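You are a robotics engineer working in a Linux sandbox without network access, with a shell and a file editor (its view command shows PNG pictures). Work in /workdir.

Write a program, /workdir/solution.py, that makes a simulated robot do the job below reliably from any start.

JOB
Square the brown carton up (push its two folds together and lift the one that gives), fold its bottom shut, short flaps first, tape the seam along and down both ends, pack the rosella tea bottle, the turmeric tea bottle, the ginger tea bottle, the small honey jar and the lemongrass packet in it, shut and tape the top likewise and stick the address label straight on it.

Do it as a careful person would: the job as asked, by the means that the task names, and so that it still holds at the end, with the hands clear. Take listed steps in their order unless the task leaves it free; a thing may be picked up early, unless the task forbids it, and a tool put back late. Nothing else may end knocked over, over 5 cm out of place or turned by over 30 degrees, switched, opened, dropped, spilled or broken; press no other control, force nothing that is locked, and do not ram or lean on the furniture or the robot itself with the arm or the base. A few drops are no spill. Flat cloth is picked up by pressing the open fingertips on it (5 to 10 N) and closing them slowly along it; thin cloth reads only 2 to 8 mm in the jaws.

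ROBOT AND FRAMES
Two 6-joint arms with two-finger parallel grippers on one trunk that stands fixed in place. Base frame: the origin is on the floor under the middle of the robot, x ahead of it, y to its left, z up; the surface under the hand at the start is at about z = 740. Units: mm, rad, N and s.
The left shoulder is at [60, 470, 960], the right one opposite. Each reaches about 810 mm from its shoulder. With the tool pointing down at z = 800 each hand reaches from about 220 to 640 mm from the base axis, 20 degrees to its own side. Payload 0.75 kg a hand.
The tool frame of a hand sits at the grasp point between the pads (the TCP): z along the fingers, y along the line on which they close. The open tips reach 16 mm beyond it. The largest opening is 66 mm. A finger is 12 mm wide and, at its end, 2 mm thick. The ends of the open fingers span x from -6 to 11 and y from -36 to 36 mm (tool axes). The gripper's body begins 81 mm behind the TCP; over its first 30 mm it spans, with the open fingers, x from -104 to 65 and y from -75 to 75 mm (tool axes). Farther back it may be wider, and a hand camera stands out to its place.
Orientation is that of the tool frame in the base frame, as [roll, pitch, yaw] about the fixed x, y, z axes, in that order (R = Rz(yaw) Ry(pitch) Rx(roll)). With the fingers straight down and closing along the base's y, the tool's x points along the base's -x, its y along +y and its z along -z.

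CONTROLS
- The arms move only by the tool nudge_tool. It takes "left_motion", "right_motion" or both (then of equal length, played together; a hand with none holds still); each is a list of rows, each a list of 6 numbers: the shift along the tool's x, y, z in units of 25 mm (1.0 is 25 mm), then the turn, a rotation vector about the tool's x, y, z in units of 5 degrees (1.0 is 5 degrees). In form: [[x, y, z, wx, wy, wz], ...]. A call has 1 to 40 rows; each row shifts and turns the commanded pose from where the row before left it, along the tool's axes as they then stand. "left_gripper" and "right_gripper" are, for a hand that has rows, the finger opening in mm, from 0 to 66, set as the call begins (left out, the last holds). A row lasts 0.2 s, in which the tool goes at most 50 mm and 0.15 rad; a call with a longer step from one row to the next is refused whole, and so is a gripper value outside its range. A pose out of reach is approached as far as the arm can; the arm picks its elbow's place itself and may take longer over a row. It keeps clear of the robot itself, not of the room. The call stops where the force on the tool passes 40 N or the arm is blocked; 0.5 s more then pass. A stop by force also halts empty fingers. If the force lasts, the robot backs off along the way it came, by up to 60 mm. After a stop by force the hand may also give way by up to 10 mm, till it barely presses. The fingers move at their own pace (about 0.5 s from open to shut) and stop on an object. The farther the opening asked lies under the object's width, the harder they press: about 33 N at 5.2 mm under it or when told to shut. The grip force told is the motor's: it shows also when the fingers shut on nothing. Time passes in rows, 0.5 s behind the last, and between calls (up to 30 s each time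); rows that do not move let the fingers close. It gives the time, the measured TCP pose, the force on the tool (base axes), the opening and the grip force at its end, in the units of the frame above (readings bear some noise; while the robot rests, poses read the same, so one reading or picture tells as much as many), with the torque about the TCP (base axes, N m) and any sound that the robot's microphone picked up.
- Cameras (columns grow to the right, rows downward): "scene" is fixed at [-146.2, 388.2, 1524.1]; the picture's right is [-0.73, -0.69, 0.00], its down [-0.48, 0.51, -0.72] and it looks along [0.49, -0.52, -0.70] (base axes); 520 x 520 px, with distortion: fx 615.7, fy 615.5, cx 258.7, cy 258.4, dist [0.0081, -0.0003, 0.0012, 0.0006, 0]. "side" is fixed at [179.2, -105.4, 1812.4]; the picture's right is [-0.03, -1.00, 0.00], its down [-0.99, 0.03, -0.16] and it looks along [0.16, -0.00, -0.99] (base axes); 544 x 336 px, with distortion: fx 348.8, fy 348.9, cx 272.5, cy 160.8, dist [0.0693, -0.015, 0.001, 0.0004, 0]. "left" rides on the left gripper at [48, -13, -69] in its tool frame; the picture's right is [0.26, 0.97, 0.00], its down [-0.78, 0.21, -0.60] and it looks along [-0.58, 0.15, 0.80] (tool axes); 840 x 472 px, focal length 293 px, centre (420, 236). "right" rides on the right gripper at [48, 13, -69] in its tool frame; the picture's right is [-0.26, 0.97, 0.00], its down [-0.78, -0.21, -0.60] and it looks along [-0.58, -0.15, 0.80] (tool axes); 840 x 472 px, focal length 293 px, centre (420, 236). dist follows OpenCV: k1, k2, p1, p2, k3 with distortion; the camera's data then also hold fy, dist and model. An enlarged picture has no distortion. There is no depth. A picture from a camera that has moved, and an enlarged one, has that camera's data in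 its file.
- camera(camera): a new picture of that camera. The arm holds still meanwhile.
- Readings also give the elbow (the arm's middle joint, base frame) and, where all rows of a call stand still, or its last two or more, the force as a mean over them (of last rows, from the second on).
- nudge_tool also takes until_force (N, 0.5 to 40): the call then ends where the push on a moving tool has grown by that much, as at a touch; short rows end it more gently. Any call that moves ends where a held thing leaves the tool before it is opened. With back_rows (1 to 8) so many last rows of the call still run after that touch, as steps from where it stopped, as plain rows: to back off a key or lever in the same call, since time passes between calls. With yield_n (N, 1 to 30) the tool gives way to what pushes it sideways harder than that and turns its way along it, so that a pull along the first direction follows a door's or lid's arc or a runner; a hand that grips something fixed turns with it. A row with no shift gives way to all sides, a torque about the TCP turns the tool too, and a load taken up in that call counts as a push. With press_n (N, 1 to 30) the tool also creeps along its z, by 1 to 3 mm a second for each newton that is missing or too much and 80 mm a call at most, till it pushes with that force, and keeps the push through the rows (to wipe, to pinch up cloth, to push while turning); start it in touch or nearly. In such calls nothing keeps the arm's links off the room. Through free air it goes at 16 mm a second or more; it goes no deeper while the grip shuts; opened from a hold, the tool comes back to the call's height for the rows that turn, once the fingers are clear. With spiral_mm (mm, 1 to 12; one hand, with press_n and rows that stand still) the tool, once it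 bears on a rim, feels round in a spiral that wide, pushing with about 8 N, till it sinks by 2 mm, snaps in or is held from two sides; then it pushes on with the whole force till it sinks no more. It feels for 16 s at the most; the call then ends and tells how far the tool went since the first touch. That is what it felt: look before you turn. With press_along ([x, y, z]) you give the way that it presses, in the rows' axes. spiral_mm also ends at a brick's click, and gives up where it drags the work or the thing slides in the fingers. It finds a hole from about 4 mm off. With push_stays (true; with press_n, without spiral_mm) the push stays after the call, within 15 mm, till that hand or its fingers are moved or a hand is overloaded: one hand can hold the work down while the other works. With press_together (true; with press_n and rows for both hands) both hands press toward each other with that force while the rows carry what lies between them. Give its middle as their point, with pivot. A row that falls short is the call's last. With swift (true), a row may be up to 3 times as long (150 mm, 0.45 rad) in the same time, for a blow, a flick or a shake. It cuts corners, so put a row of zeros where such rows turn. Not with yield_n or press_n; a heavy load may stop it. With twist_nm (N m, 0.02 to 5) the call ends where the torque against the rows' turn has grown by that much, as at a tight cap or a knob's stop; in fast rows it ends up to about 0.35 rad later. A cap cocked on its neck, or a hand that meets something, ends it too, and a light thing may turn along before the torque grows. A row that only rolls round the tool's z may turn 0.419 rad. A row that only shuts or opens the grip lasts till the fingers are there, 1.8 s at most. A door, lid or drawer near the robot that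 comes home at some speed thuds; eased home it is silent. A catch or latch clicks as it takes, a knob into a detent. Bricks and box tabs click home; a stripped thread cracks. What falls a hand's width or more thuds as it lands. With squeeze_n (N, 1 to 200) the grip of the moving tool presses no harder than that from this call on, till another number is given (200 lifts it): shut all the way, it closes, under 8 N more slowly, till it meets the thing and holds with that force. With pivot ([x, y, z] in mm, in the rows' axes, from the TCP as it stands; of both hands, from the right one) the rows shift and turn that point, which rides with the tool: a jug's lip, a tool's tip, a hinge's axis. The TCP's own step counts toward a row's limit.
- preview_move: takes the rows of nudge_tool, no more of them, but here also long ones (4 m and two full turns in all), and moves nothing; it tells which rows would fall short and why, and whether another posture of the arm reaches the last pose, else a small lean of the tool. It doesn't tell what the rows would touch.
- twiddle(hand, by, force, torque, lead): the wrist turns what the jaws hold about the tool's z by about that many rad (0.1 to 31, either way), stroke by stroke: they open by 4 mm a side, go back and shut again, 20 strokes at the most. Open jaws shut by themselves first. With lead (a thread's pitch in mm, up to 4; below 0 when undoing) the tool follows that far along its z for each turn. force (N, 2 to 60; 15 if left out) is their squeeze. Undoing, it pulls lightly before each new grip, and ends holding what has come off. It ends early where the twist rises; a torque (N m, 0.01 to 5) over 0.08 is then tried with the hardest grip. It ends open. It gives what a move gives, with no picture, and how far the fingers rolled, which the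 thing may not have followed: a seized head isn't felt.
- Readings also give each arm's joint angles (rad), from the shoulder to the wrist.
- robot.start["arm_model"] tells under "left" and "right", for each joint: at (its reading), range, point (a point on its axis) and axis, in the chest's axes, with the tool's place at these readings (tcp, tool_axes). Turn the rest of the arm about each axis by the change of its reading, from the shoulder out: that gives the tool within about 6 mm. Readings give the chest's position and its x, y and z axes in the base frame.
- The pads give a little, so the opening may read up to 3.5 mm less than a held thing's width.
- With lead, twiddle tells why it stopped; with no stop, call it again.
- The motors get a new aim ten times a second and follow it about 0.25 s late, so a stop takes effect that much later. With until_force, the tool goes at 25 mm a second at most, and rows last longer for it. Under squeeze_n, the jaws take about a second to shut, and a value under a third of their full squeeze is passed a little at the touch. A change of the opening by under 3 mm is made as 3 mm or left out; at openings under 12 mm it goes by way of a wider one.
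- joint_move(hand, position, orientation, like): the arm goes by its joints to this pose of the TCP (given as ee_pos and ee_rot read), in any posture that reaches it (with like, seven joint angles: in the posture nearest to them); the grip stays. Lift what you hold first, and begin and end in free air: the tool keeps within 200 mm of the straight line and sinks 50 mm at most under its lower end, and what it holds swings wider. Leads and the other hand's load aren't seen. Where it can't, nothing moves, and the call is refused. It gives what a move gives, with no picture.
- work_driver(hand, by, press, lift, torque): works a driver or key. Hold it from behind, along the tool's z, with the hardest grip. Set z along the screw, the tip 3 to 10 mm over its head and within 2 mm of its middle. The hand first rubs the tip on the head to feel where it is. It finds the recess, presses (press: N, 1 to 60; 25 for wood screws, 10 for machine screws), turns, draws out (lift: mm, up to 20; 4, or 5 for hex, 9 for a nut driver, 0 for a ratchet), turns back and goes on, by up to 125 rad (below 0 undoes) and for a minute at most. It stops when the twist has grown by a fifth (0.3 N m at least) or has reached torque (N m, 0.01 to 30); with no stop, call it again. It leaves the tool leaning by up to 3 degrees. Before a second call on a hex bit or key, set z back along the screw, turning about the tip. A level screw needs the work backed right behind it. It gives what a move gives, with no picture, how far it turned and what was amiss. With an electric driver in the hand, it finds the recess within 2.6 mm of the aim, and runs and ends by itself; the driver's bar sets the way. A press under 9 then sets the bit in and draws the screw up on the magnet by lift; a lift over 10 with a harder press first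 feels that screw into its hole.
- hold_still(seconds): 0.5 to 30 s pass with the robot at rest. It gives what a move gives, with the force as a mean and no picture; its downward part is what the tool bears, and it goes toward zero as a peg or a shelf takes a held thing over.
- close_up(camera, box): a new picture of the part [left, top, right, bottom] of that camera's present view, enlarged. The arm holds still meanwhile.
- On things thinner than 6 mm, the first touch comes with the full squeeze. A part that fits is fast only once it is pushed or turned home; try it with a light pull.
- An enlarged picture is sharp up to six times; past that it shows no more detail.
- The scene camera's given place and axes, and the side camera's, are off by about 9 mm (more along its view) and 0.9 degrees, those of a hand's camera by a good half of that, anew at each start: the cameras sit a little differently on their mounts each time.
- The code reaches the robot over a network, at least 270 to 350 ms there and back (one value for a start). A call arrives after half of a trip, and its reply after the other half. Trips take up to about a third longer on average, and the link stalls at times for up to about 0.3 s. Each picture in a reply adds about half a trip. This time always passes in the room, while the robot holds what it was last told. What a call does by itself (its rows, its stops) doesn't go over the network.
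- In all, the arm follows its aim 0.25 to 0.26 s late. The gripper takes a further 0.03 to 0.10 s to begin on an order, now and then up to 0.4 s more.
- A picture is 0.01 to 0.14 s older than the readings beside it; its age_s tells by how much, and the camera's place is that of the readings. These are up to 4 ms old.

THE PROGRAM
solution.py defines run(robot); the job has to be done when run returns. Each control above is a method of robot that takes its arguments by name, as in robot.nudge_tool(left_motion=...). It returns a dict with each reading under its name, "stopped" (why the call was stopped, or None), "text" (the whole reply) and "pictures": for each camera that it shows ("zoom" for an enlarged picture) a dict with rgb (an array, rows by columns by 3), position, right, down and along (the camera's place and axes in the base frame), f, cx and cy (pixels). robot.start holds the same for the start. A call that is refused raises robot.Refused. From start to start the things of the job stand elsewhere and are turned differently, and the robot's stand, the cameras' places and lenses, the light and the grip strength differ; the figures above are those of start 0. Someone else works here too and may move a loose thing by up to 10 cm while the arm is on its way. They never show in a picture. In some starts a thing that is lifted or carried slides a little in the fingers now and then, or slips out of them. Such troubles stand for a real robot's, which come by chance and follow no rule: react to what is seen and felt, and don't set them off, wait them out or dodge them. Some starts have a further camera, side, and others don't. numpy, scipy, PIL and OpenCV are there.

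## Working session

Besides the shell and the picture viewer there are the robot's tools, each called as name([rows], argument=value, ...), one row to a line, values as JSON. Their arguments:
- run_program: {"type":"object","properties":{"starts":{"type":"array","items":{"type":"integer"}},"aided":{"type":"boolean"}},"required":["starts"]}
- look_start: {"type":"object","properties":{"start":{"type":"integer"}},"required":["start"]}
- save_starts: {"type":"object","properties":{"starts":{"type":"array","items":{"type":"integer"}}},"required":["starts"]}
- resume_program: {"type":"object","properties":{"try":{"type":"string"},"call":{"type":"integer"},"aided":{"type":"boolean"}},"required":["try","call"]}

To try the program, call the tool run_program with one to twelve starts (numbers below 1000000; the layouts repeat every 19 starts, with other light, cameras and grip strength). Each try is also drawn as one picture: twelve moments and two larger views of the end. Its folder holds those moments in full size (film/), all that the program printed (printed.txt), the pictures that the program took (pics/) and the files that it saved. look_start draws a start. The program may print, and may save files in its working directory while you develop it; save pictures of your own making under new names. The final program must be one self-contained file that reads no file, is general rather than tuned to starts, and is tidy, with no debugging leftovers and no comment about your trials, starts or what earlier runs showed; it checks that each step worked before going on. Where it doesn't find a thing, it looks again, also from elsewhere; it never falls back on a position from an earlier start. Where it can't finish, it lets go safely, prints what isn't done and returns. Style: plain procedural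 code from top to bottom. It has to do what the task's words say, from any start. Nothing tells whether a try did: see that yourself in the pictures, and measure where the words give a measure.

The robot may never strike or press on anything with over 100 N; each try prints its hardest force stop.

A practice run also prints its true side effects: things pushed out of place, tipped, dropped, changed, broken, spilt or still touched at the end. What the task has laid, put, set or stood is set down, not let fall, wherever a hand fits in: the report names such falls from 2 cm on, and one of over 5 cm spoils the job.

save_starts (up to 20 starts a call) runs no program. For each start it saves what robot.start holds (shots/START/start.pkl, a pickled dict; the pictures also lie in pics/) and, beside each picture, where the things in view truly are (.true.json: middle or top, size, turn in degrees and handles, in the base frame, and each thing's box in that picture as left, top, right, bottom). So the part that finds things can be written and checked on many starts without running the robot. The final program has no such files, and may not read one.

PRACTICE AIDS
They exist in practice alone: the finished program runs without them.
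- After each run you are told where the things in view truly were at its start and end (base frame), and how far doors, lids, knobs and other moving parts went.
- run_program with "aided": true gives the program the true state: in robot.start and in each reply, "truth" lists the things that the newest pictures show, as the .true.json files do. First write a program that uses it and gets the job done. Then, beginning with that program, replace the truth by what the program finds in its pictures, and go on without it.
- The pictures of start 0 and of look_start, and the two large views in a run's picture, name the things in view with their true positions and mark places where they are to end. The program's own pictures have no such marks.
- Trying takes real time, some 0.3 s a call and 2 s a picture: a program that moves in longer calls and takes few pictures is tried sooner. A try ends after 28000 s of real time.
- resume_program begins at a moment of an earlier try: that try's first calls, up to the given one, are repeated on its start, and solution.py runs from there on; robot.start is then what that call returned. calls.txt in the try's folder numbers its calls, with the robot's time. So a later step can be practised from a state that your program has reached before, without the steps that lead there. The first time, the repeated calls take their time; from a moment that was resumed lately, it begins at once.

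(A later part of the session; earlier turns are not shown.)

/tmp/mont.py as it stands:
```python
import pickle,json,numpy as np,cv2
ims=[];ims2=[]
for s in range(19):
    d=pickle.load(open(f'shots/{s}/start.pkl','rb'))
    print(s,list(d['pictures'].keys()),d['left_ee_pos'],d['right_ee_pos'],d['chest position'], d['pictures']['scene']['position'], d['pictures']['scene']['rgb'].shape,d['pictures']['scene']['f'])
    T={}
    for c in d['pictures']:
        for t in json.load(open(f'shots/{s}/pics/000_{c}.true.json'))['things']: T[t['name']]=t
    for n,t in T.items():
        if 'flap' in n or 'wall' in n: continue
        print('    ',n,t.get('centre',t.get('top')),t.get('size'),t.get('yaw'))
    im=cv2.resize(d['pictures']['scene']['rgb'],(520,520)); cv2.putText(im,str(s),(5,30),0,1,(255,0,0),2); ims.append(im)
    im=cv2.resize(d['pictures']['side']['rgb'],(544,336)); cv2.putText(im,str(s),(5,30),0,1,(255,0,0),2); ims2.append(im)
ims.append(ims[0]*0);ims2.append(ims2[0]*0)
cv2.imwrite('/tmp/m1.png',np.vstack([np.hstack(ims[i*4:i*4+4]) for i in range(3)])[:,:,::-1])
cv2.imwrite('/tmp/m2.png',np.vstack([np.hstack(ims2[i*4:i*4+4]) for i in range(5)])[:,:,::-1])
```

View /workdir/runs/103_start113/film.png

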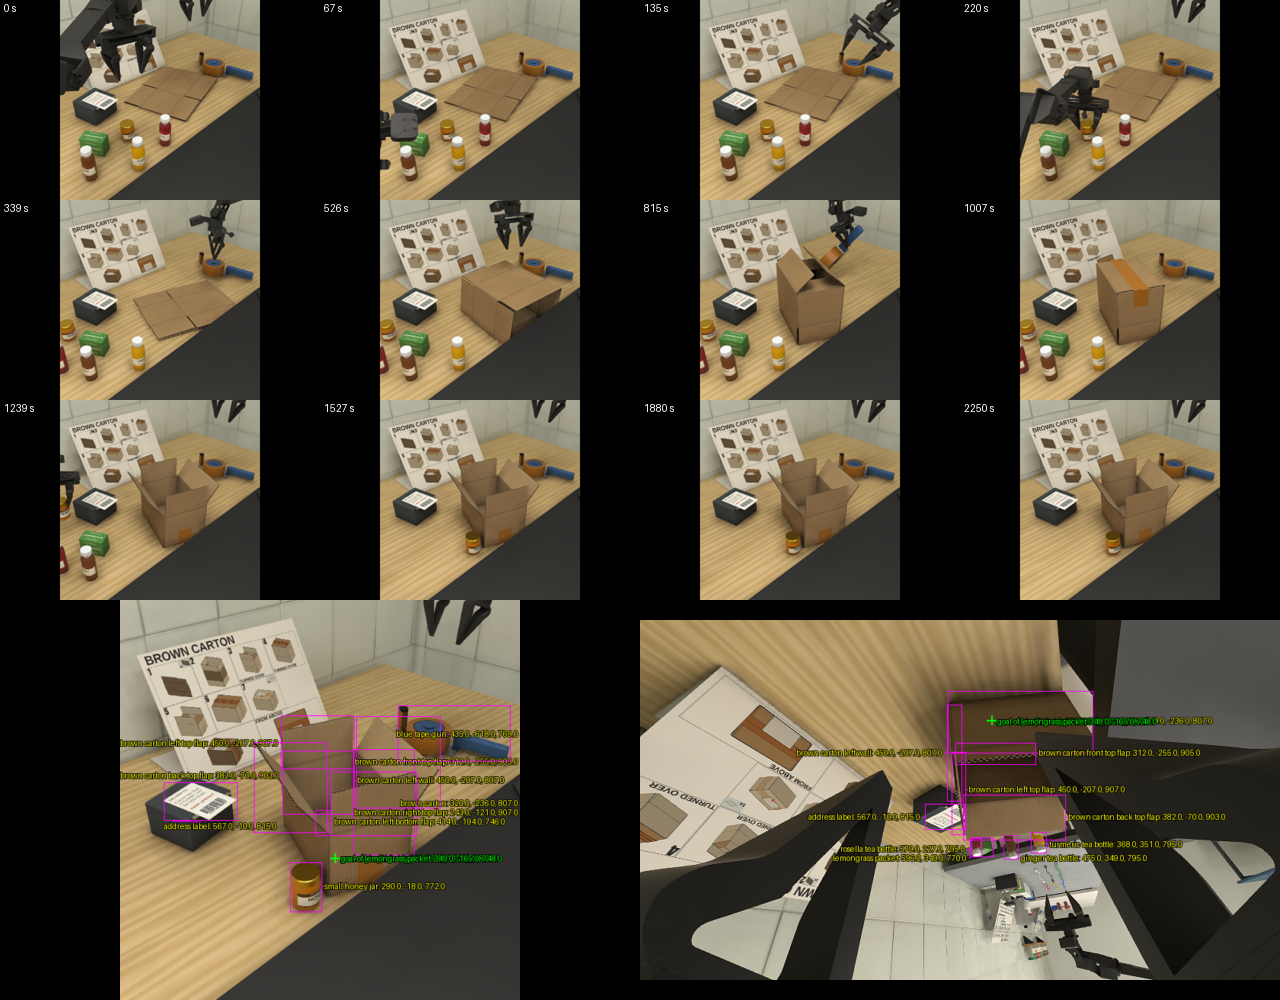

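```bash
cd /workdir/dev; sed -n '20,$p' s5.py; cat room.py
```

```text
    """Take both hands, with the carton between them, through stations (frame on its axis, turn)."""
    push = stations[-1][0][:3, 0] * squeeze
    move([pivot_pose(C, back) for C, _ in stations], [roll_pose(C, turn, back) for C, turn in stations], push={"left": -push, "right": push}, **options)
    width = (at(tool("left"), (2, 0, 15)) - at(tool("right"), (2, 0, 15))) @ stations[-1][0][:3, 0]
    st(f"clamp {stations[-1][1]} width {width:.0f}"); spy()  #D
    if squeeze and not 145 < width < 172:
        raise Trouble("the carton is not between the hands")


def roll_over():
    """Lift the carton between both hands, roll it half round and set it on its bottom at the work place."""
    C, high, low = raised(G["carton"]["B"], -92), raised(G["work"], 185), raised(G["work"], 96)
    go("right", raised(roll_pose(C, 0, 18), 80), 66, True)
    go("left", raised(pivot_pose(C, 40), 100), 0)
    clamp([(C, 0)], 14, 0, step=15)
    clamp([(C, 0)], 1, 0, step=6)
    clamp([(C, 0)], rest=4)
    clamp([(raised(C, 30), 0), (high, 0)], step=12)
    for turn in (0, 60, 120):
        clamp([(high, turn + more) for more in range(10, 61, 10)], turn=0.08)
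    clamp([(raised(low, 18), 180)], step=15)
    clamp([(low, 180)], step=5)
    clamp([(low, 180)], 0, 0, rest=3)
    clamp([(low, 180)], 20, 0, step=8)
    clamp([(raised(low, 180), 180)], 35, 0)


def turn_over():
    for _ in range(3):
        try:
            roll_over()
            place_carton(B=raised(G["work"], STILTS))
        except Trouble as why:
            report(why)
            withdraw(*SIDES)
        rest("left")
        before = dict(G["carton"])
        if tape_shares(views_from_above((1, -1), 85))[0] < 0.85:
            place_carton(B=raised(before["B"], UPRIGHT - STILTS), shear=-before["shear"], flaps=[0, 0, 0, 0], depth=UPRIGHT)
            return look_at_carton(20, 20)
        look_at_carton(25)
    raise Trouble("the carton does not turn over")


def berth_for(name, lean):
    """The most room that a good and the hand have near its berth, the good's frame there, and the hand's pose in that frame."""
    x, y, floor, headings, _, tilt = BERTHS[name]
    B, good, best = G["carton"]["B"], kind_of(name), (-2000, None)
    solids, D = obstacles(name, "table", "inside"), pose([0, 0, good["height"] - good["depth"]], down(0, rad(lean)))
    body = np.array([(0, 0, z, good["radius"]) for z in (25, 45, 65)]) if name.startswith("bottle") else None
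    later = [solid(B @ pose(BERTHS[n][:3]), (0, 0), (0, 0), (0, 90), 20) for n in G["goods"] if n != name]
    for heading in headings:
        for dx, dy, _ in grid((-6, 7), (-12, 13), 0, 2).reshape(-1, 3) if body is not None else [(0, 0, 0)]:
            S = B @ pose([x + dx, y + dy, floor], Rx(rad(tilt)) @ Rz(rad(heading)))
            room = 9 if body is None else distance(carried(S, body), solids + later) - 0.3 * abs(dx) - 0.1 * abs(dy)
            if room > best[0]:
                hand = room_for("right", [raised(S @ D, h) for h in (0, 30, 60, 90)], width_of(name) + 10, solids)
                best = max(best, (min(room, hand), S), key=lambda b: b[0])
    note("berth", name, lean, round(best[0], 1), at(inv(B), best[1][:3, 3]))  #D
    return *best, D


def packing_plan(name, T, S, D):
    """The right hand's grip on a good that stands in frame T and its free way up and over the berth S; None if there is none."""
    solids, width, lean = obstacles(name, "table"), width_of(name), deg(math.acos(-D[2, 2]))
    top, load = G["carton"]["B"][2, 3] + 88, carried(inv(D), good_balls(name))
    over = raised(S @ D, top - S[2, 3])
    for P in grips("right", name, (lean,), T)[:6]:
        for more in (0, 8, 16, 24):
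            up = raised(P @ pose([0, 0, 0], Ry(rad(-more))), top - TABLE)
            path = between("right", raised(P, 60), up, 4) + between("right", up, over, 14)[1:]
            if room_for("right", path, width, solids, load) > 6:
                return P, path
    return None


def hand_over_spots(name, S, D):
    """Free spots from which the right hand can pack a good, even if that comes to stand a little off."""
    middle, present = at(G["carton"]["B"], [190, 110, 0]), G["goods"][name][:3, 3]
    spots = free_spots(name, (215, 480), (-10, 140), lambda p: 0.5 * np.linalg.norm((p - middle)[:2]) + 30 * (np.linalg.norm(p - present) < 16))
    if name == "packet":
        spots = [pose(T[:3, 3], Rz(bearing("right", T[:3, 3]) + rad(turn))) for T in spots[::5] for turn in (0, 20, -20)]
    sure, tight = [], []
    for T in spots if name == "packet" else spots[::5]:
        if len(sure) < 40 and packing_plan(name, T, S, D):
            found = sure if all(packing_plan(name, shifted(T, d), S, D) for d in ([6, 9, 0], [-6, -6, 0])) else tight
            found += [pose(T[:3, 3], Rz(rad(turn)) @ T[:3, :3]) for turn in ((0, 180) if name == "packet" else (0, -45, 45, -90, 90))]
    return sure, tight


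def rename(a, b):
    """Swap the names of two bottles."""
    A, B = G["goods"][a], G["goods"][b]
    stand_good(a, B)
    stand_good(b, A)


def put_in(name, S, D, plan):
    """Carry a good into the carton with the right hand and see that it stands there."""
    rest("left")
    P, path = plan
    G["goods"][name] = pose(G["goods"][name][:3, 3], P[:3, :3] @ D[:3, :3].T)
    note("pack", name, show_frame(G["goods"][name]))  #D
    inward = -0.3 * BERTHS[name][0] * G["carton"]["B"][:3, 0]
    carry("right", name, P, path, S, 66 if name == "packet" else width_of(name) + 9, inward)
    stand_good(name, pose(S[:3, 3], Rz(heading_of(S))))
    G["packed"][name] = G["goods"].pop(name)
    if name in look_inside():
        print(f"The {name.split()[0]} was let go in the carton but is not seen standing there.")


def pack_good(name):
    """One step toward packing a good: it is put in, brought to the right hand, or what hinders that is stood aside."""
    lean, alike = BERTHS[name][4], [n for n in G["goods"] if n.split()[0] == name.split()[0]]
    rename(name, min(alike, key=lambda n: G["goods"][n][1, 3] - 1000 * bool(grips("left", n) or grips("right", n, (lean,)))))
    berths = [berth_for(name, lean + more) for more in (0, 6)]
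    berths = [(S, D) for room, S, D in berths if room >= min(4, berths[0][0])]
    for S, D in berths:
        plan = packing_plan(name, G["goods"][name], S, D)
        if plan:
            return put_in(name, S, D, plan)
    first = first_to_move(name)
    if first == name:
        for S, D in berths:
            sure, tight = hand_over_spots(name, S, D)
            plan = transfer_plan(name, sure) or transfer_plan(name, tight)
            note("spots", len(sure), len(tight))  #D
            if plan:
                return transfer(name, plan)
        first = first_to_move(min(G["goods"], key=lambda n: np.linalg.norm(G["goods"][n][:3, 3] - [300, 60, TABLE]) + 1000 * (n == name)))
    stand_aside(first, (190, 390), lambda p: -0.1 * np.linalg.norm(p - G["goods"][name][:3, 3]))


def look_inside():
    """Measure the carton and the goods in it; returns the names of those that are not seen where they were put."""
    before, unseen = G["carton"]["B"], []
    views, B = look_at_carton(10, out=60)[:2], G["carton"]["B"]
    for name, T in G["packed"].items():
        T, kind = B @ inv(before) @ T, name.split()[0]
        spots = spots_of(views, kind, *(T[:2, 3:] + [-70, 71]), 3, T[2, 3])
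        score, seen = next(((s, S) for s, S in spots if np.linalg.norm((S - T)[:2, 3]) < 25), (0, T))
        seen = pose([*seen[:2, 3], T[2, 3]], seen[:3, :3])
        stand_good(name, pinned(views, kind, seen)[0] if score > 0.33 else T)
        G["packed"][name] = G["goods"].pop(name)
        note("inside", name, round(score, 2), at(inv(B), G["packed"][name][:3, 3])[:2]); audit_packed(name, G["packed"][name])  #D
        unseen += [name] * int(score < 0.17)
    return unseen


def pack():
    """Spread the long flaps and pack the goods, the low ones first."""
    centre_carton()
    for peak in (76, 84):
        if max(G["carton"]["flaps"][:2]) > -22:
            spread_flaps(peak)
            rest("left")
            look_at_carton(12, 25)
    for _ in range(25):
        if not G["goods"]:
            return
        look_for_goods()
        make_room()
        try:
            pack_good(min(G["goods"], key=list(BERTHS).index))
        except Trouble as why:
            report(why)
            withdraw(*[hand for hand in SIDES if tool(hand)[2, 3] < 960])
            look_inside()
    raise Trouble("the goods cannot all be packed")


REST = {"left": pose([360, 430, 1000], down(rad(-80), rad(20))), "right": pose([360, -440, 1080], down(rad(80), rad(20)))}


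def solid(T, xs, ys, zs, radius=0):
    """A box in a frame, grown by a radius."""
    low, high = np.array([xs, ys, zs], float).T
    return inv(T @ pose((low + high) / 2)), (high - low) / 2, radius


def furnish(near, far, right):
    """The table, the board behind it and the robot's own stand as obstacles."""
    world, wide = np.eye(4), (-2000, 2000)
    G["room"]["table"] = [solid(world, (near, 2000), wide, (0, TABLE))]
    G["room"]["board"] = [solid(pose([far, 0, TABLE], Ry(rad(12))), (0, 300), (right, 120), (0, 420))]
    G["room"]["stand"] = [solid(world, (-500, 172), wide, (0, 834))] + [solid(pose(p), (0, 0), (0, 0), (-130, -20), 88) for p in SHOULDER.values()]


def hand_balls(hand, opening):
    """Balls (x, y, z, radius) in the tool's axes that cover a hand and its wrist."""
    balls = [(51, -13 if hand == "left" else 13, -82, 18), (30, 0, -98, 14), (-58, 0, -118, 29), (-88, 0, -118, 29),
             (0, 0, -130, 42), (0, 0, -165, 42), (0, 0, -200, 47)]
    balls += [(x, y, -88, 15) for x in (-12, 12) for y in np.linspace(-62, 62, 7)]
    for z in (13, 5, -6, -20, -38, -60):
        r = 0.2 * (16 - z) + 1.5
        wide = 6 + 0.34 * (16 - z) - r
        balls += [(x, side * (opening / 2 + r - 1), z, r) for side in (-1, 1) for x in (-wide, wide)]
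    return np.array(balls, float)


def carried(T, balls):
    return np.c_[at(T, balls[:, :3]), balls[:, 3]]


def arm_balls(hand, q, opening):
    T, elbow, wrist = fk(hand, q)
    forearm = np.c_[np.linspace(wrist, elbow, 7)[1:], np.full(6, 42)]
    return np.vstack([carried(T, hand_balls(hand, opening)), forearm])


def distance(balls, solids):
    """The least gap between balls and solids."""
    if not solids:
        return 1000.0
    frames, halves, radii = (np.array(column) for column in zip(*solids))
    d = np.abs(balls[:, :3] @ frames[:, :3, :3].transpose(0, 2, 1) + frames[:, None, :3, 3]) - halves[:, None]
    return float((np.linalg.norm(np.maximum(d, 0), axis=2) + np.minimum(d.max(2), 0) - radii[:, None] - balls[:, 3]).min())


def obstacles(*without):
    return [s for name, solids in G["room"].items() if not name.startswith(without) for s in solids]


def posture(hand, T, flip=False):
    """Joint angles for a pose that lies well within the arm's reach, else None."""
    q = ik(hand, T, flip)
    if q is None or np.linalg.norm(at(T, [0, 0, -HAND]) - SHOULDER[hand]) > 599 or abs(q[4]) < 0.15:
        return None
    return q if within(q - G["zero"][hand], 0.06) else None


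def room_for(hand, poses, opening, solids, load=None):
    """The least gap that the arm and its load keep at these poses; -1000 if one is out of reach."""
    postures = [posture(hand, T) for T in poses]
    if any(q is None for q in postures) or (len(poses) > 1 and np.abs(np.diff(postures, axis=0)).max() > 2.5):
        return -1000.0
    balls = [arm_balls(hand, q, opening) for q in postures] + ([] if load is None else [carried(T, load) for T in poses])
    return distance(np.vstack(balls), solids)


def route(hand, start, goal):
    """Joint angles at which to stop on a free way to the goal."""
    other = "left" if hand == "right" else "right"
    solids, others = obstacles(), arm_balls(other, joints(other), gap(other))

    def room(q):
        balls = arm_balls(hand, q, gap(hand))
        apart = np.linalg.norm(balls[:, None, :3] - others[:, :3], axis=2) - balls[:, 3:] - others[:, 3]
        return min(distance(balls, solids), apart.min() - 25)

    ends = [(fk(hand, q)[0][:3, 3], room(q)) for q in (start, goal)]

    def free(q):
        need = min(25, *(gap_ + 0.15 * np.linalg.norm(fk(hand, q)[0][:3, 3] - p) for p, gap_ in ends)) - 4
        return within(q - G["zero"][hand], 0.01) and room(q) > need

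    chance = np.random.default_rng(0)
    for spread in np.linspace(0, 0.7, 1500):
        vias = [start + (goal - start) * t + chance.normal(0, spread, 6) for t in (0.25, 0.75)] if spread else []
        legs = list(zip([start] + vias, vias + [goal]))
        if all(free(q) and q[2] > 0.45 for q in vias) and all(
                free(q) for a, b in legs for q in np.linspace(a, b, 3 + int(np.abs(b - a).max() / 0.05))[1:-1]):
            return [q for a, b in legs for q in np.linspace(a, b, 2 + int((np.abs(b - a) * [1, 1, 1, 0.8, 1, 0.3]).max() / 0.9))[1:]]
    raise Trouble(f"the {hand} hand finds no free way")


def set_grip(hand, opening, **options):
    return rel(hand, [0, 0, 0], grip=opening, rest=3, **options)


def go(hand, T, opening=None, flip=False):
    """Take an empty hand to a pose by a free way, its fingers set first."""
    if opening is not None and abs(gap(hand) - opening) > 2:
        set_grip(hand, opening, squeeze_n=200)
    goal = ik(hand, T, flip)
    if goal is None:
        raise Trouble(f"the {hand} hand cannot reach {np.round(T[:3, 3])}")
    for q in route(hand, joints(hand), goal):
        swing(hand, q)


def rest(*hands):
    for hand in hands or SHOULDER:
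        if np.abs(G["aim"][hand] - REST[hand]).max() > 0.01:
            go(hand, REST[hand], 66)


def withdraw(*hands):
    """Back the hands out along their fingers and upward, as far as they can."""
    for hand in hands:
        back = -G["aim"][hand][:3, 2]
        for shift in (40 * back + 30 * Z, 40 * back, 20 * back):
            if ik(hand, shifted(G["aim"][hand], shift)) is not None:
                rel(hand, shift, step=10)
                break


def tip_at(point, R, end=(4, 0, 16)):
    """The pose with the fingers' ends at a point."""
    return pose(np.asarray(point, float) - R @ end, R)


def leant(T, axis=None):
    """A pose of the left hand, leant about its fingertips toward the shoulder as far as the arm needs to reach it."""
    tip = at(T, (2, 0, 15))
    toward = np.cross(SHOULDER["left"] - tip, T[:3, 2])
    for angle in range(20):
        P = tip_at(tip, rotv(toward if axis is None else axis * (axis @ toward), rad(angle)) @ T[:3, :3], (2, 0, 15))
        if np.linalg.norm(at(P, [0, 0, -HAND]) - SHOULDER["left"]) < 600:
            break
    return P


def bearing(hand, point):
    return math.atan2(point[1] - SHOULDER[hand][1], point[0] - SHOULDER[hand][0])
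```

View /workdir/runs/103_start115/film.png

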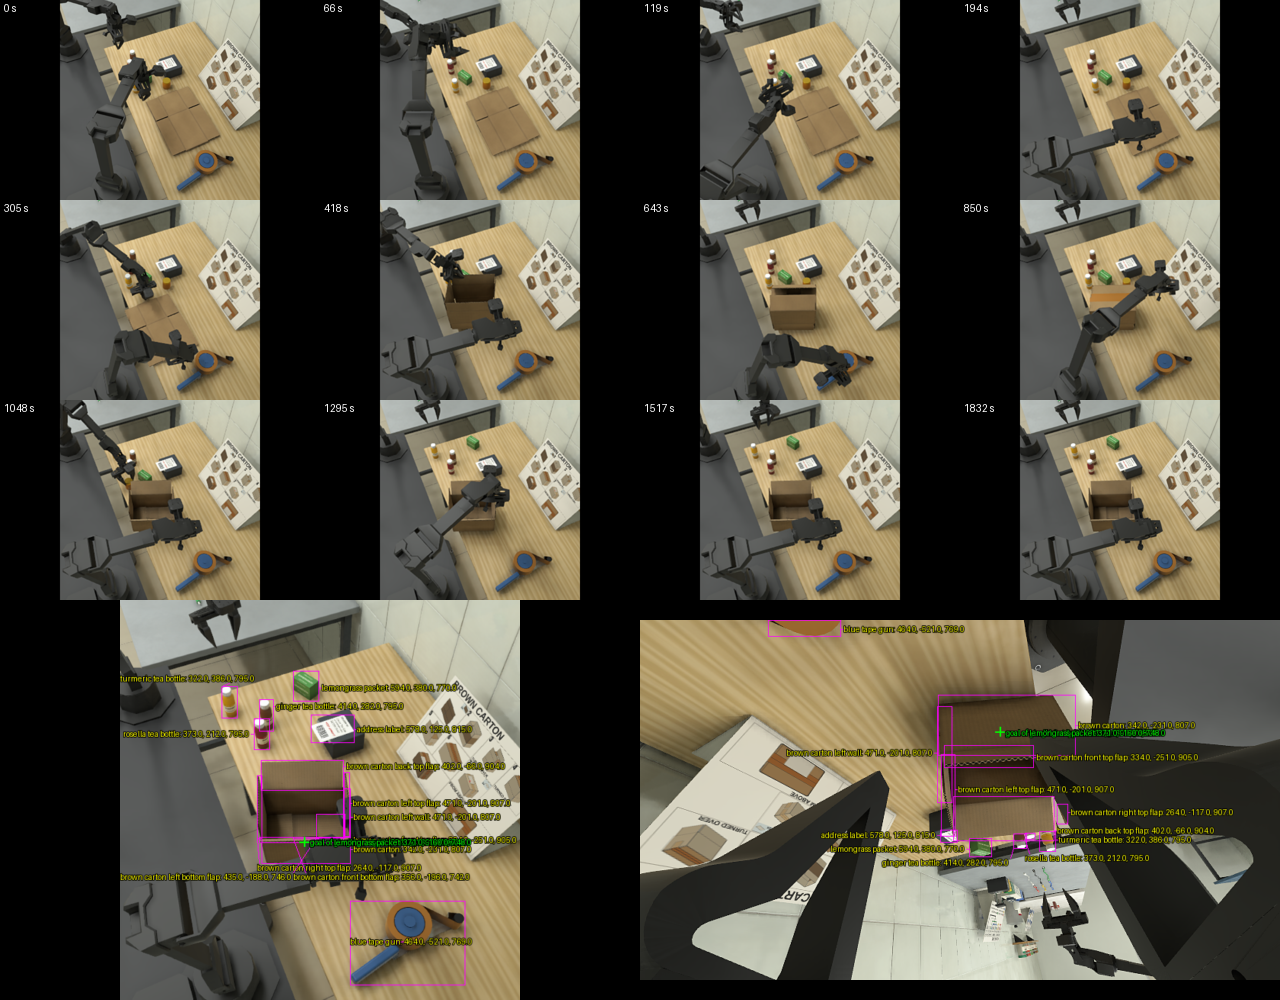

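```bash
cd /workdir/dev; cat mont.py | head -30; cat kp.py; cat dbg.py | head -120; cat mkres.py
```

```text
#!/usr/bin/env python3
"""mont.py [-c cols] [-w width] [-r run] names... -> /tmp/a.png ; name[:l,t,r,b]"""
import sys,glob,cv2,numpy as np,argparse,os
ap=argparse.ArgumentParser(); ap.add_argument('-c',type=int,default=3); ap.add_argument('-w',type=int,default=500); ap.add_argument('-r',default=None); ap.add_argument('-s',default=None); ap.add_argument('-o',default='/tmp/a.png'); ap.add_argument('n',nargs='*')
a=ap.parse_args()
runs=sorted(glob.glob('/workdir/runs/*'),key=lambda p:int(os.path.basename(p).split('_')[0]))
num=lambda r:int(os.path.basename(r).split('_')[0])
n0=num(runs[-1]) if a.r is None else int(a.r)
ds=[r for r in runs if num(r)==n0 and (a.s is None or r.endswith('start'+a.s))]; d=ds
ims=[]
for n in a.n or ['*']:
    n,_,box=n.partition(':')
    for f in sorted(glob.glob(n) if n.startswith('/') else sum((glob.glob(f'{d}/{n}.png') for d in ds),[])):
        if f.endswith('film.png') and n=='*': continue
        im=cv2.imread(f)
        if box:
            l,t,r,b=map(int,box.split(',')); im=im[t:b,l:r]
        im=cv2.resize(im,(a.w,round(im.shape[0]*a.w/im.shape[1])),interpolation=cv2.INTER_AREA if im.shape[1]>a.w else cv2.INTER_CUBIC)
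        cv2.putText(im,(f.split('start')[-1].split('/')[0]+' ' if len(ds)>1 else '')+os.path.basename(f)[:-4],(4,18),0,.6,(255,255,0),2); ims.append(im)
rows=[]
for i in range(0,len(ims),a.c):
    r=ims[i:i+a.c]; h=max(x.shape[0] for x in r)
    r=[np.pad(x,((0,h-x.shape[0]),(0,0),(0,0))) for x in r]+[np.zeros((h,a.w,3),np.uint8)]*(min(a.c,len(ims))-len(r))
    rows.append(np.hstack(r))
cv2.imwrite(a.o,np.vstack(rows)); print(d,len(ims))
"""load the program's modules and the kept views of a try"""
import sys,pickle,glob,os,time
_M='lib cam cal see room find'.split()+[os.path.basename(f)[:-3] for f in sorted(glob.glob('/workdir/dev/s[0-9].py'))]
for _f in _M: exec(compile(open(f'/workdir/dev/{_f}.py').read(),_f,'exec'))
np.set_printoptions(precision=2,suppress=True,linewidth=200)
def note(*a): print(*[round(float(x),2) if isinstance(x,(float,np.floating)) else x for x in a])
keep=st=cs=audit_goods=audit_carton=lambda *a,**k:0
def show_frame(T): return f"({T[0,3]:.1f},{T[1,3]:.1f},{deg(math.atan2(-T[0,1],T[1,1])):.1f})"
def rdir(run,start): return glob.glob(f'/workdir/runs/{run:03d}_start{start}')[0]
def kept(run,start,tag=None):
    K=pickle.load(open(rdir(run,start)+'/kept.pkl','rb'))
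    for k in K: k['dir']=rdir(run,start)
    return [k for k in K if tag is None or k['tag'].startswith(tag)]
import functools
@functools.lru_cache(None)
def picfiles(d):
    ns=[r['n'] for r in pickle.load(open(d+'/rec.pkl','rb')) if r['name'] in('camera','close_up')]
    fs=sorted(glob.glob(d+'/pics/*.png'),key=lambda f:int(os.path.basename(f).split('_')[0]))
    return dict(zip(ns[::-1],fs[::-1]))
def use(k):
    G.update(pickle.loads(pickle.dumps(k['G']))); vs=[]
    for v in k['views']:
        vs.append(dict(v,rgb=cv2.imread(picfiles(k['dir'])[int(v['file'].split('_')[0])])[:,:,::-1].copy()))
    return vs
def show(ims,c=3,f='/tmp/a.png'):
    ims=[i if i.dtype==np.uint8 else (np.clip(i,0,1)*255).astype(np.uint8) for i in ims]
    h=max(i.shape[0] for i in ims); w=max(i.shape[1] for i in ims)
    ims=[np.pad(i if i.ndim==3 else np.dstack([i]*3),((0,h-i.shape[0]),(0,w-i.shape[1]),(0,0))) for i in ims]
    c=min(c,len(ims)); ims+=[ims[0]*0]*(-len(ims)%c)
    cv2.imwrite(f,np.vstack([np.hstack(ims[i:i+c]) for i in range(0,len(ims),c)])[:,:,::-1])
def outline(v,parts,col=(0,255,0)):
    im=v['rgb'].copy() if 'im' not in v else v['im']
    for p in parts: cv2.polylines(im,[cv2.convexHull((project(v,p)*8).astype(np.int32))],True,col,1,cv2.LINE_AA,3)
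    return im
truth=lambda *a,**k:None


import time, pickle, json, builtins, copy
_log = open("log.txt", "w")
np.set_printoptions(precision=1, suppress=True, linewidth=220)
def note(*a):
    builtins.print(*[round(float(x), 2) if isinstance(x, (float, np.floating)) else x for x in a], file=_log, flush=True)
import resource
def show_frame(T): return f"({T[0,3]:.0f},{T[1,3]:.0f},{deg(math.atan2(-T[0,1],T[1,1])):.0f})"
REC, KEPT, TRUTH = [], [], {}
G["n"] = 0
def state():
    return copy.deepcopy({k: ({c: {a: b for a, b in w.items() if a not in ("rgb", "truth")} for c, w in v.items()} if k == "fixed" else v) for k, v in G.items() if k not in ("robot", "now", "last")})
_call = call
def call(name, **args):
    if REC and name not in ("camera", "close_up") or REC and REC[-1]["name"] not in ("camera", "close_up"): REC[-1]["G"] = state()
    r = _call(name, **args)
    G["n"] += 1
    REC.append({"name": name, "args": args, "n": G["n"], "reply": {k: v for k, v in r.items() if k not in ("pictures", "text")}})
    for t in r.get("truth", []): TRUTH[t["name"]] = dict(t, n=G["n"])
    return r
_picture = picture
def picture(camera, box=None):
    v = _picture(camera, box); v["file"] = f"{G['n']:03d}_{'zoom' if box else camera}"; return v
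def truth(name=None, age=0):
    F, d = G.get("frame", np.eye(4)), {}
    for n, t in TRUTH.items():
        if t["n"] < G["n"] - age: continue
        d[n] = t = dict(t)
        for k in ("centre", "top"):
            if t.get(k) is not None and np.ndim(t[k]) == 1: t[k] = at(F, t[k]).round(1)
        if t.get("yaw") is not None: t["yaw"] = round(t["yaw"] + deg(math.atan2(F[1, 0], F[0, 0])), 1)
    return d if name is None else d.get(name) or next((t for n, t in d.items() if n.endswith(name)), None)
def keep(tag, views):
    KEPT.append({"tag": tag, "n": G["n"], "views": [{k: v for k, v in w.items() if k not in ("rgb", "tint")} for w in views], "G": state(), "truth": truth(age=6)})
def st(tag="", hands=("left", "right")):
    s = f"{tag} #{G['n']} t={G['now']['time_s']:.0f}"
    for h in hands:
        T = tool(h); s += f" |{h[0]} {T[:3,3].round().astype(int)} e={(T[:3,3]-G['aim'][h][:3,3]).round().astype(int)} F={force(h).round().astype(int)} g={gap(h):.1f}"
    if G["now"].get("heard"): s += f" <{G['now']['heard']}>"
    note(s)
def cs(tag=""):
    d = truth(); s = "   " + tag; c = d.get("brown carton")
    if c: s += f" C={np.array(c['centre']).astype(int)} {c['yaw']:g}/{c['tilt']}"
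    for n, t in sorted(d.items()):
        if t.get("now") and abs(t["now"]) > 2 and "back wall" not in n and "carton" in n:
            w = n.split()[2:]; s += " " + w[0][0] + w[1][0] + f"={t['now']:.0f}"
    note(s)
def _goods(age): return {n: t for n, t in truth(age=age).items() if n.endswith(("bottle", "jar", "packet"))}
def fit_frame():
    if not TRUTH: return
    mine = np.array([T[:2, 3] for T in G["goods"].values()] + [G["label"][:2, 3]])
    a = np.array([t["centre"][:2] for n, t in truth(age=99).items() if n.endswith(("bottle", "jar", "packet", "address label"))], float)
    b = mine[np.linalg.norm(mine - a[:, None], axis=2).argmin(1)]; A, B = a - a.mean(0), b - b.mean(0)
    t = math.atan2((A[:, 0] * B[:, 1] - A[:, 1] * B[:, 0]).sum(), (A * B).sum()); G["frame"] = pose([*b.mean(0), 0], Rz(t)) @ pose([*-a.mean(0), 0])
    g = truth("tape gun", 99)
    note("frame", round(deg(t), 1), b.mean(0) - a.mean(0), "resid", np.linalg.norm(at(G["frame"], np.c_[a, 0 * a[:, 0]])[:, :2] - b, axis=1).max(), {k: int(v) for k, v in G["table"].items()}, "gun", g and (g["centre"][:2] - G["gun"][:2, 3], round(g["yaw"] - deg(heading_of(G["gun"])), 1)))
    audit_carton("flat", 99)
def audit_goods(recent=False):
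    mine = np.array([T[:2, 3] for T in G["goods"].values()]).reshape(-1, 2); out = []
    for n, t in _goods(6).items():
        d = np.linalg.norm(mine - t["centre"][:2], axis=1).min() if len(mine) else 99
        if d > 2.5 or t.get("tilt", 0) > 3:
            if "carton" in G and np.abs(at(inv(G["carton"]["B"]), t["centre"])[:2]).max() < 110 and abs(at(inv(G["carton"]["B"]), t["centre"])[0]) < 78: continue
            out.append(f"{n.split()[0]} {t['centre'].round()} tilt {t.get('tilt')} off {d:.0f}")
    if out: note("   GOODS OFF", *out)
def audit_carton(tag, age=6):
    d = truth(age=age); c = d.get("brown carton")
    if tag == "flat":
        if c: note("   flat off", G["flat"][:2, 3] - c["centre"][:2], round(deg(heading_of(G["flat"])) - c["yaw"] - 90, 1))
        return
    k = G["carton"]; B = k["B"]; s = f"{tag} #{G['n']} {show_frame(B)} shear {k['shear']:.0f} flaps {np.round(k['flaps']).astype(int)}"
    if c:
        g = lambda n: (d.get("brown carton " + n) or {}).get("now")
        th = g("left wall") or g("right wall") or 90; side = 1 if k["depth"] > 200 else -1
        root = at(B, [-76.8 * side * math.cos(rad(k["shear"])), -76.8 * side * math.sin(rad(k["shear"])), -65.5])
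        w = "bottom" if side > 0 else "top"
        s += f" | off {root - c['centre']} yaw {deg(wrapped(math.atan2(-B[0,1],B[1,1]) - rad(c['yaw'] + 90), math.pi)):.1f} th {th:.0f} {[g(n + ' ' + w + ' flap') for n in (('back', 'front') if side > 0 else ('front', 'back')) + (('left', 'right') if side > 0 else ('left', 'right'))]}"
    note(s)
def true_gun(age):
    g = truth("tape gun", age)
    if not g: return None
    d = unit(g["centre"] - at(G.get("frame", np.eye(4)), g["handles"][0])); z = unit(np.cross(d, -tool("right")[:3, 1]))
    return pose(g["centre"], np.column_stack([d, np.cross(z, d), z]) @ Rz(-math.atan2(17, 103.4)))
def audit_gun(K):
    T = true_gun(4)
    if T is not None: note("     gun off: centre", at(inv(T), K[:3, 3]), "roller", at(inv(T) @ K, ROLLER) - ROLLER)
def audit_roller(station, push, heard):
    B = G["carton"]["B"]; s = f"roll #{G['n']} {np.round(station).astype(int)} {np.round(push, 1)} fk {at(inv(B) @ tool('right'), G['point']['right']).round().astype(int)} {heard if heard != 'None' else ''}"
    T = true_gun(0)
    if T is not None: s += f" true {at(inv(B) @ T, ROLLER).round().astype(int)} g {gap('right'):.1f}"
    note(s)
def spy():
    if G.get("spy"): call("camera", camera="side" if "side" in G["fixed"] else "scene")
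    cs()
def _near(kind, p, age=4):
    ts = [t for n, t in _goods(age).items() if n.endswith(kind)]
    return min(ts, key=lambda t: np.linalg.norm(t["centre"] - p)) if ts else None
def audit_held(name, T0, T):
    c = [0, 0, kind_of(name)["height"] / 2]; t = _near(name.split()[0], at(T, c))
    if t: note("     held off: before", at(inv(T0), t["centre"]) - c, "after", at(inv(T), t["centre"]) - c, "tilt", t.get("tilt"), round(deg(math.acos(min(1, T0[2, 2]))), 1), round(deg(math.acos(min(1, T[2, 2]))), 1))
def audit_packed(name, T):
    c = [0, 0, kind_of(name)["height"] / 2]; t = _near(name.split()[0], at(T, c), 6)
    if t: note("     true", at(inv(G["carton"]["B"]), t["centre"]), "tilt", t.get("tilt"))
def audit_label(L):
    t = truth("address label", 6)
    if t: note("     label", at(inv(L), t["centre"]), "yaw", round(deg(wrapped(rad(t["yaw"] + 90) - heading_of(L), math.pi)), 1), "tilt", t.get("tilt"))

def report(why): note("TROUBLE", why)
def force(hand): return np.array(G["now"][hand + "_contact_force"])

def spy_gun(tag):
    st(tag, ["right"]); t = truth("blue tape gun", 1)
    if t: note("     gun", t["centre"], t["yaw"], t["tilt"])
#!/usr/bin/env python3
"""mkres.py run start call -> res.py holding the program's state after that call of that try"""
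import sys,pickle,base64,glob,zlib
run,start,n=map(int,sys.argv[1:4])
d=glob.glob(f'/workdir/runs/{run:03d}_start{start}')[0]
R=pickle.load(open(d+'/rec.pkl','rb'))
total=len(open(d+'/calls.txt').read().strip().splitlines())
i=next(k for k,r in enumerate(R) if r['n']==n)
print(d,'calls',total,'last n',R[-1]['n'],R[i]['name'],'-> resume at call',n+total-R[-1]['n'])
assert 'G' in R[i], [r['n'] for r in R[max(0,i-5):i+6] if 'G' in r]
now=next((r['reply'] for r in R[i::-1] if 'left_ee_pos' in r['reply']),None)
tr={t['name']:dict(t,n=r['n']) for r in R[:i+1] for t in r['reply'].get('truth',[])}
open('/workdir/dev/res.py','w').write(f'''
def begin(robot):
    import base64,zlib
    g,now,tr=pickle.loads(zlib.decompress(base64.b64decode({base64.b64encode(zlib.compress(pickle.dumps((R[i]['G'],now,tr))))!r})))
    G.update(g); G["robot"]=robot; G["last"]=robot.start; G["now"]=robot.start if "left_ee_pos" in robot.start else now
    TRUTH.update(tr); G["n"]={n+total-R[-1]['n']}
''')
```

```bash
cd /workdir/dev; python3 - <<'E'
import cv2,numpy as np
d='/workdir/runs/103_start115/pics/'
names=['655_left','661_zoom','662_zoom','663_left','682_zoom','683_zoom','688_left','693_right','701_zoom','702_zoom','703_left','728_left']
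names=['591_right','612_zoom','613_zoom','618_left','631_zoom','632_zoom','633_left','643_left']+names
ims=[]
for n in names:
    im=cv2.imread(d+n+'.png'); h,w=im.shape[:2]
    if w>h*1.3: im=im[:,(w-int(h*1.3))//2:(w+int(h*1.3))//2]
    im=cv2.resize(im,(340,280)); cv2.putText(im,n,(4,16),0,0.5,(0,255,255),1); ims.append(im)
cv2.imwrite('/tmp/a.png',np.vstack([np.hstack(ims[i:i+4]) for i in range(0,len(ims),4)]))
E
```

```text
(no output)
```

View /tmp/a.png

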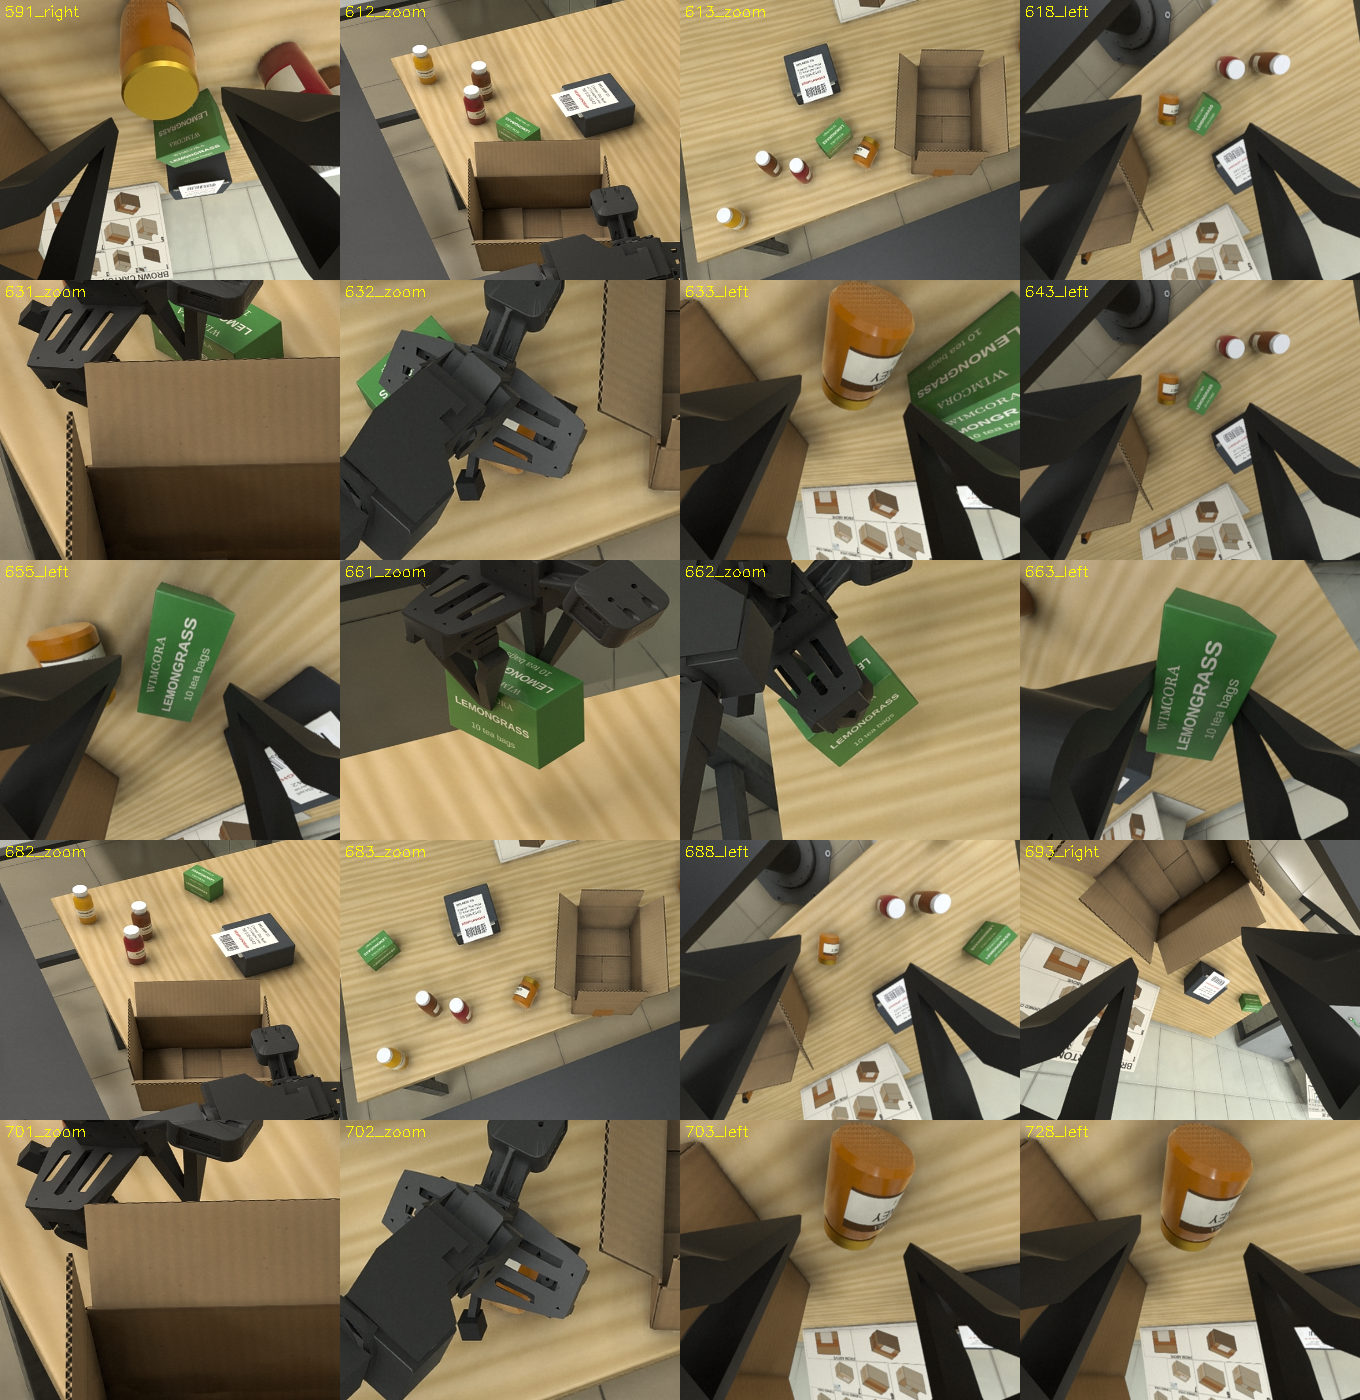

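```bash
cd /workdir/runs; for d in $(ls -d 08[2-9]* 09* 10[0-2]*); do [ -f $d/log.txt ] && grep -a -n -B4 "left the tool\|slipped" $d/log.txt | grep -a "transfer\|^[0-9]*-pack \|trouble #\|took\|GOODS OFF" | cut -c1-170 | sed "s/^/$d /"; done | head -90; grep -c "left the tool" 093*/printed.txt 103*/printed.txt | grep -v ":0"
```

```text
082_start10 275-took jar #579 t=1180 |l [502 208 797] e=[ 0  1 -1] F=[-1  0  3] g=49.0
082_start10 276-trouble #580 t=1184 |l [501 208 890] e=[0 0 0] F=[ 7 -4  2] g=18.2
082_start10 277-   GOODS OFF small [549. 241. 765.] tilt 90 off 58
082_start18 18-took jar #104 t=235 |l [324   8 798] e=[0 1 0] F=[ 3 -4  6] g=48.8
082_start18 19-trouble #105 t=237 |l [324   9 856] e=[0 0 0] F=[ 2 -4  1] g=0.0
082_start18 20-   GOODS OFF small [316.   8. 772.] tilt 0 off 10
082_start7 336-transfer left bottle 1 0 (330,180,-0) -> 0 (335,80,-0) lift 30 lean 0
082_start7 338-took bottle 1 #790 t=1551 |l [330 185 847] e=[0 3 0] F=[ 0 -1  5] g=28.3
082_start7 339-trouble #791 t=1553 |l [331 180 878] e=[0 0 0] F=[ 1 -2  1] g=0.0
083_start40 344-transfer left bottle 3 0 (289,226,-0) -> 0 (320,80,-0) lift 30 lean 0
083_start40 346-took bottle 3 #803 t=1539 |l [290 227 846] e=[ 0  1 -1] F=[0 0 4] g=28.6
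083_start40 347-trouble #804 t=1542 |l [289 227 878] e=[0 0 0] F=[ 2 -1  0] g=0.0
083_start6 21-took jar #120 t=261 |l [356 -22 797] e=[ 1  1 -1] F=[0 0 5] g=48.2
083_start6 22-trouble #121 t=263 |l [356 -25 832] e=[0 0 0] F=[-6  9 -1] g=8.4
083_start6 23-   GOODS OFF small [353. -20. 772.] tilt 0 off 5
093_start101/printed.txt:1
093_start106/printed.txt:2
093_start107/printed.txt:2
093_start109/printed.txt:1
093_start110/printed.txt:1
103_start113/printed.txt:2
103_start115/printed.txt:1
103_start118/printed.txt:2
103_start121/printed.txt:3
```

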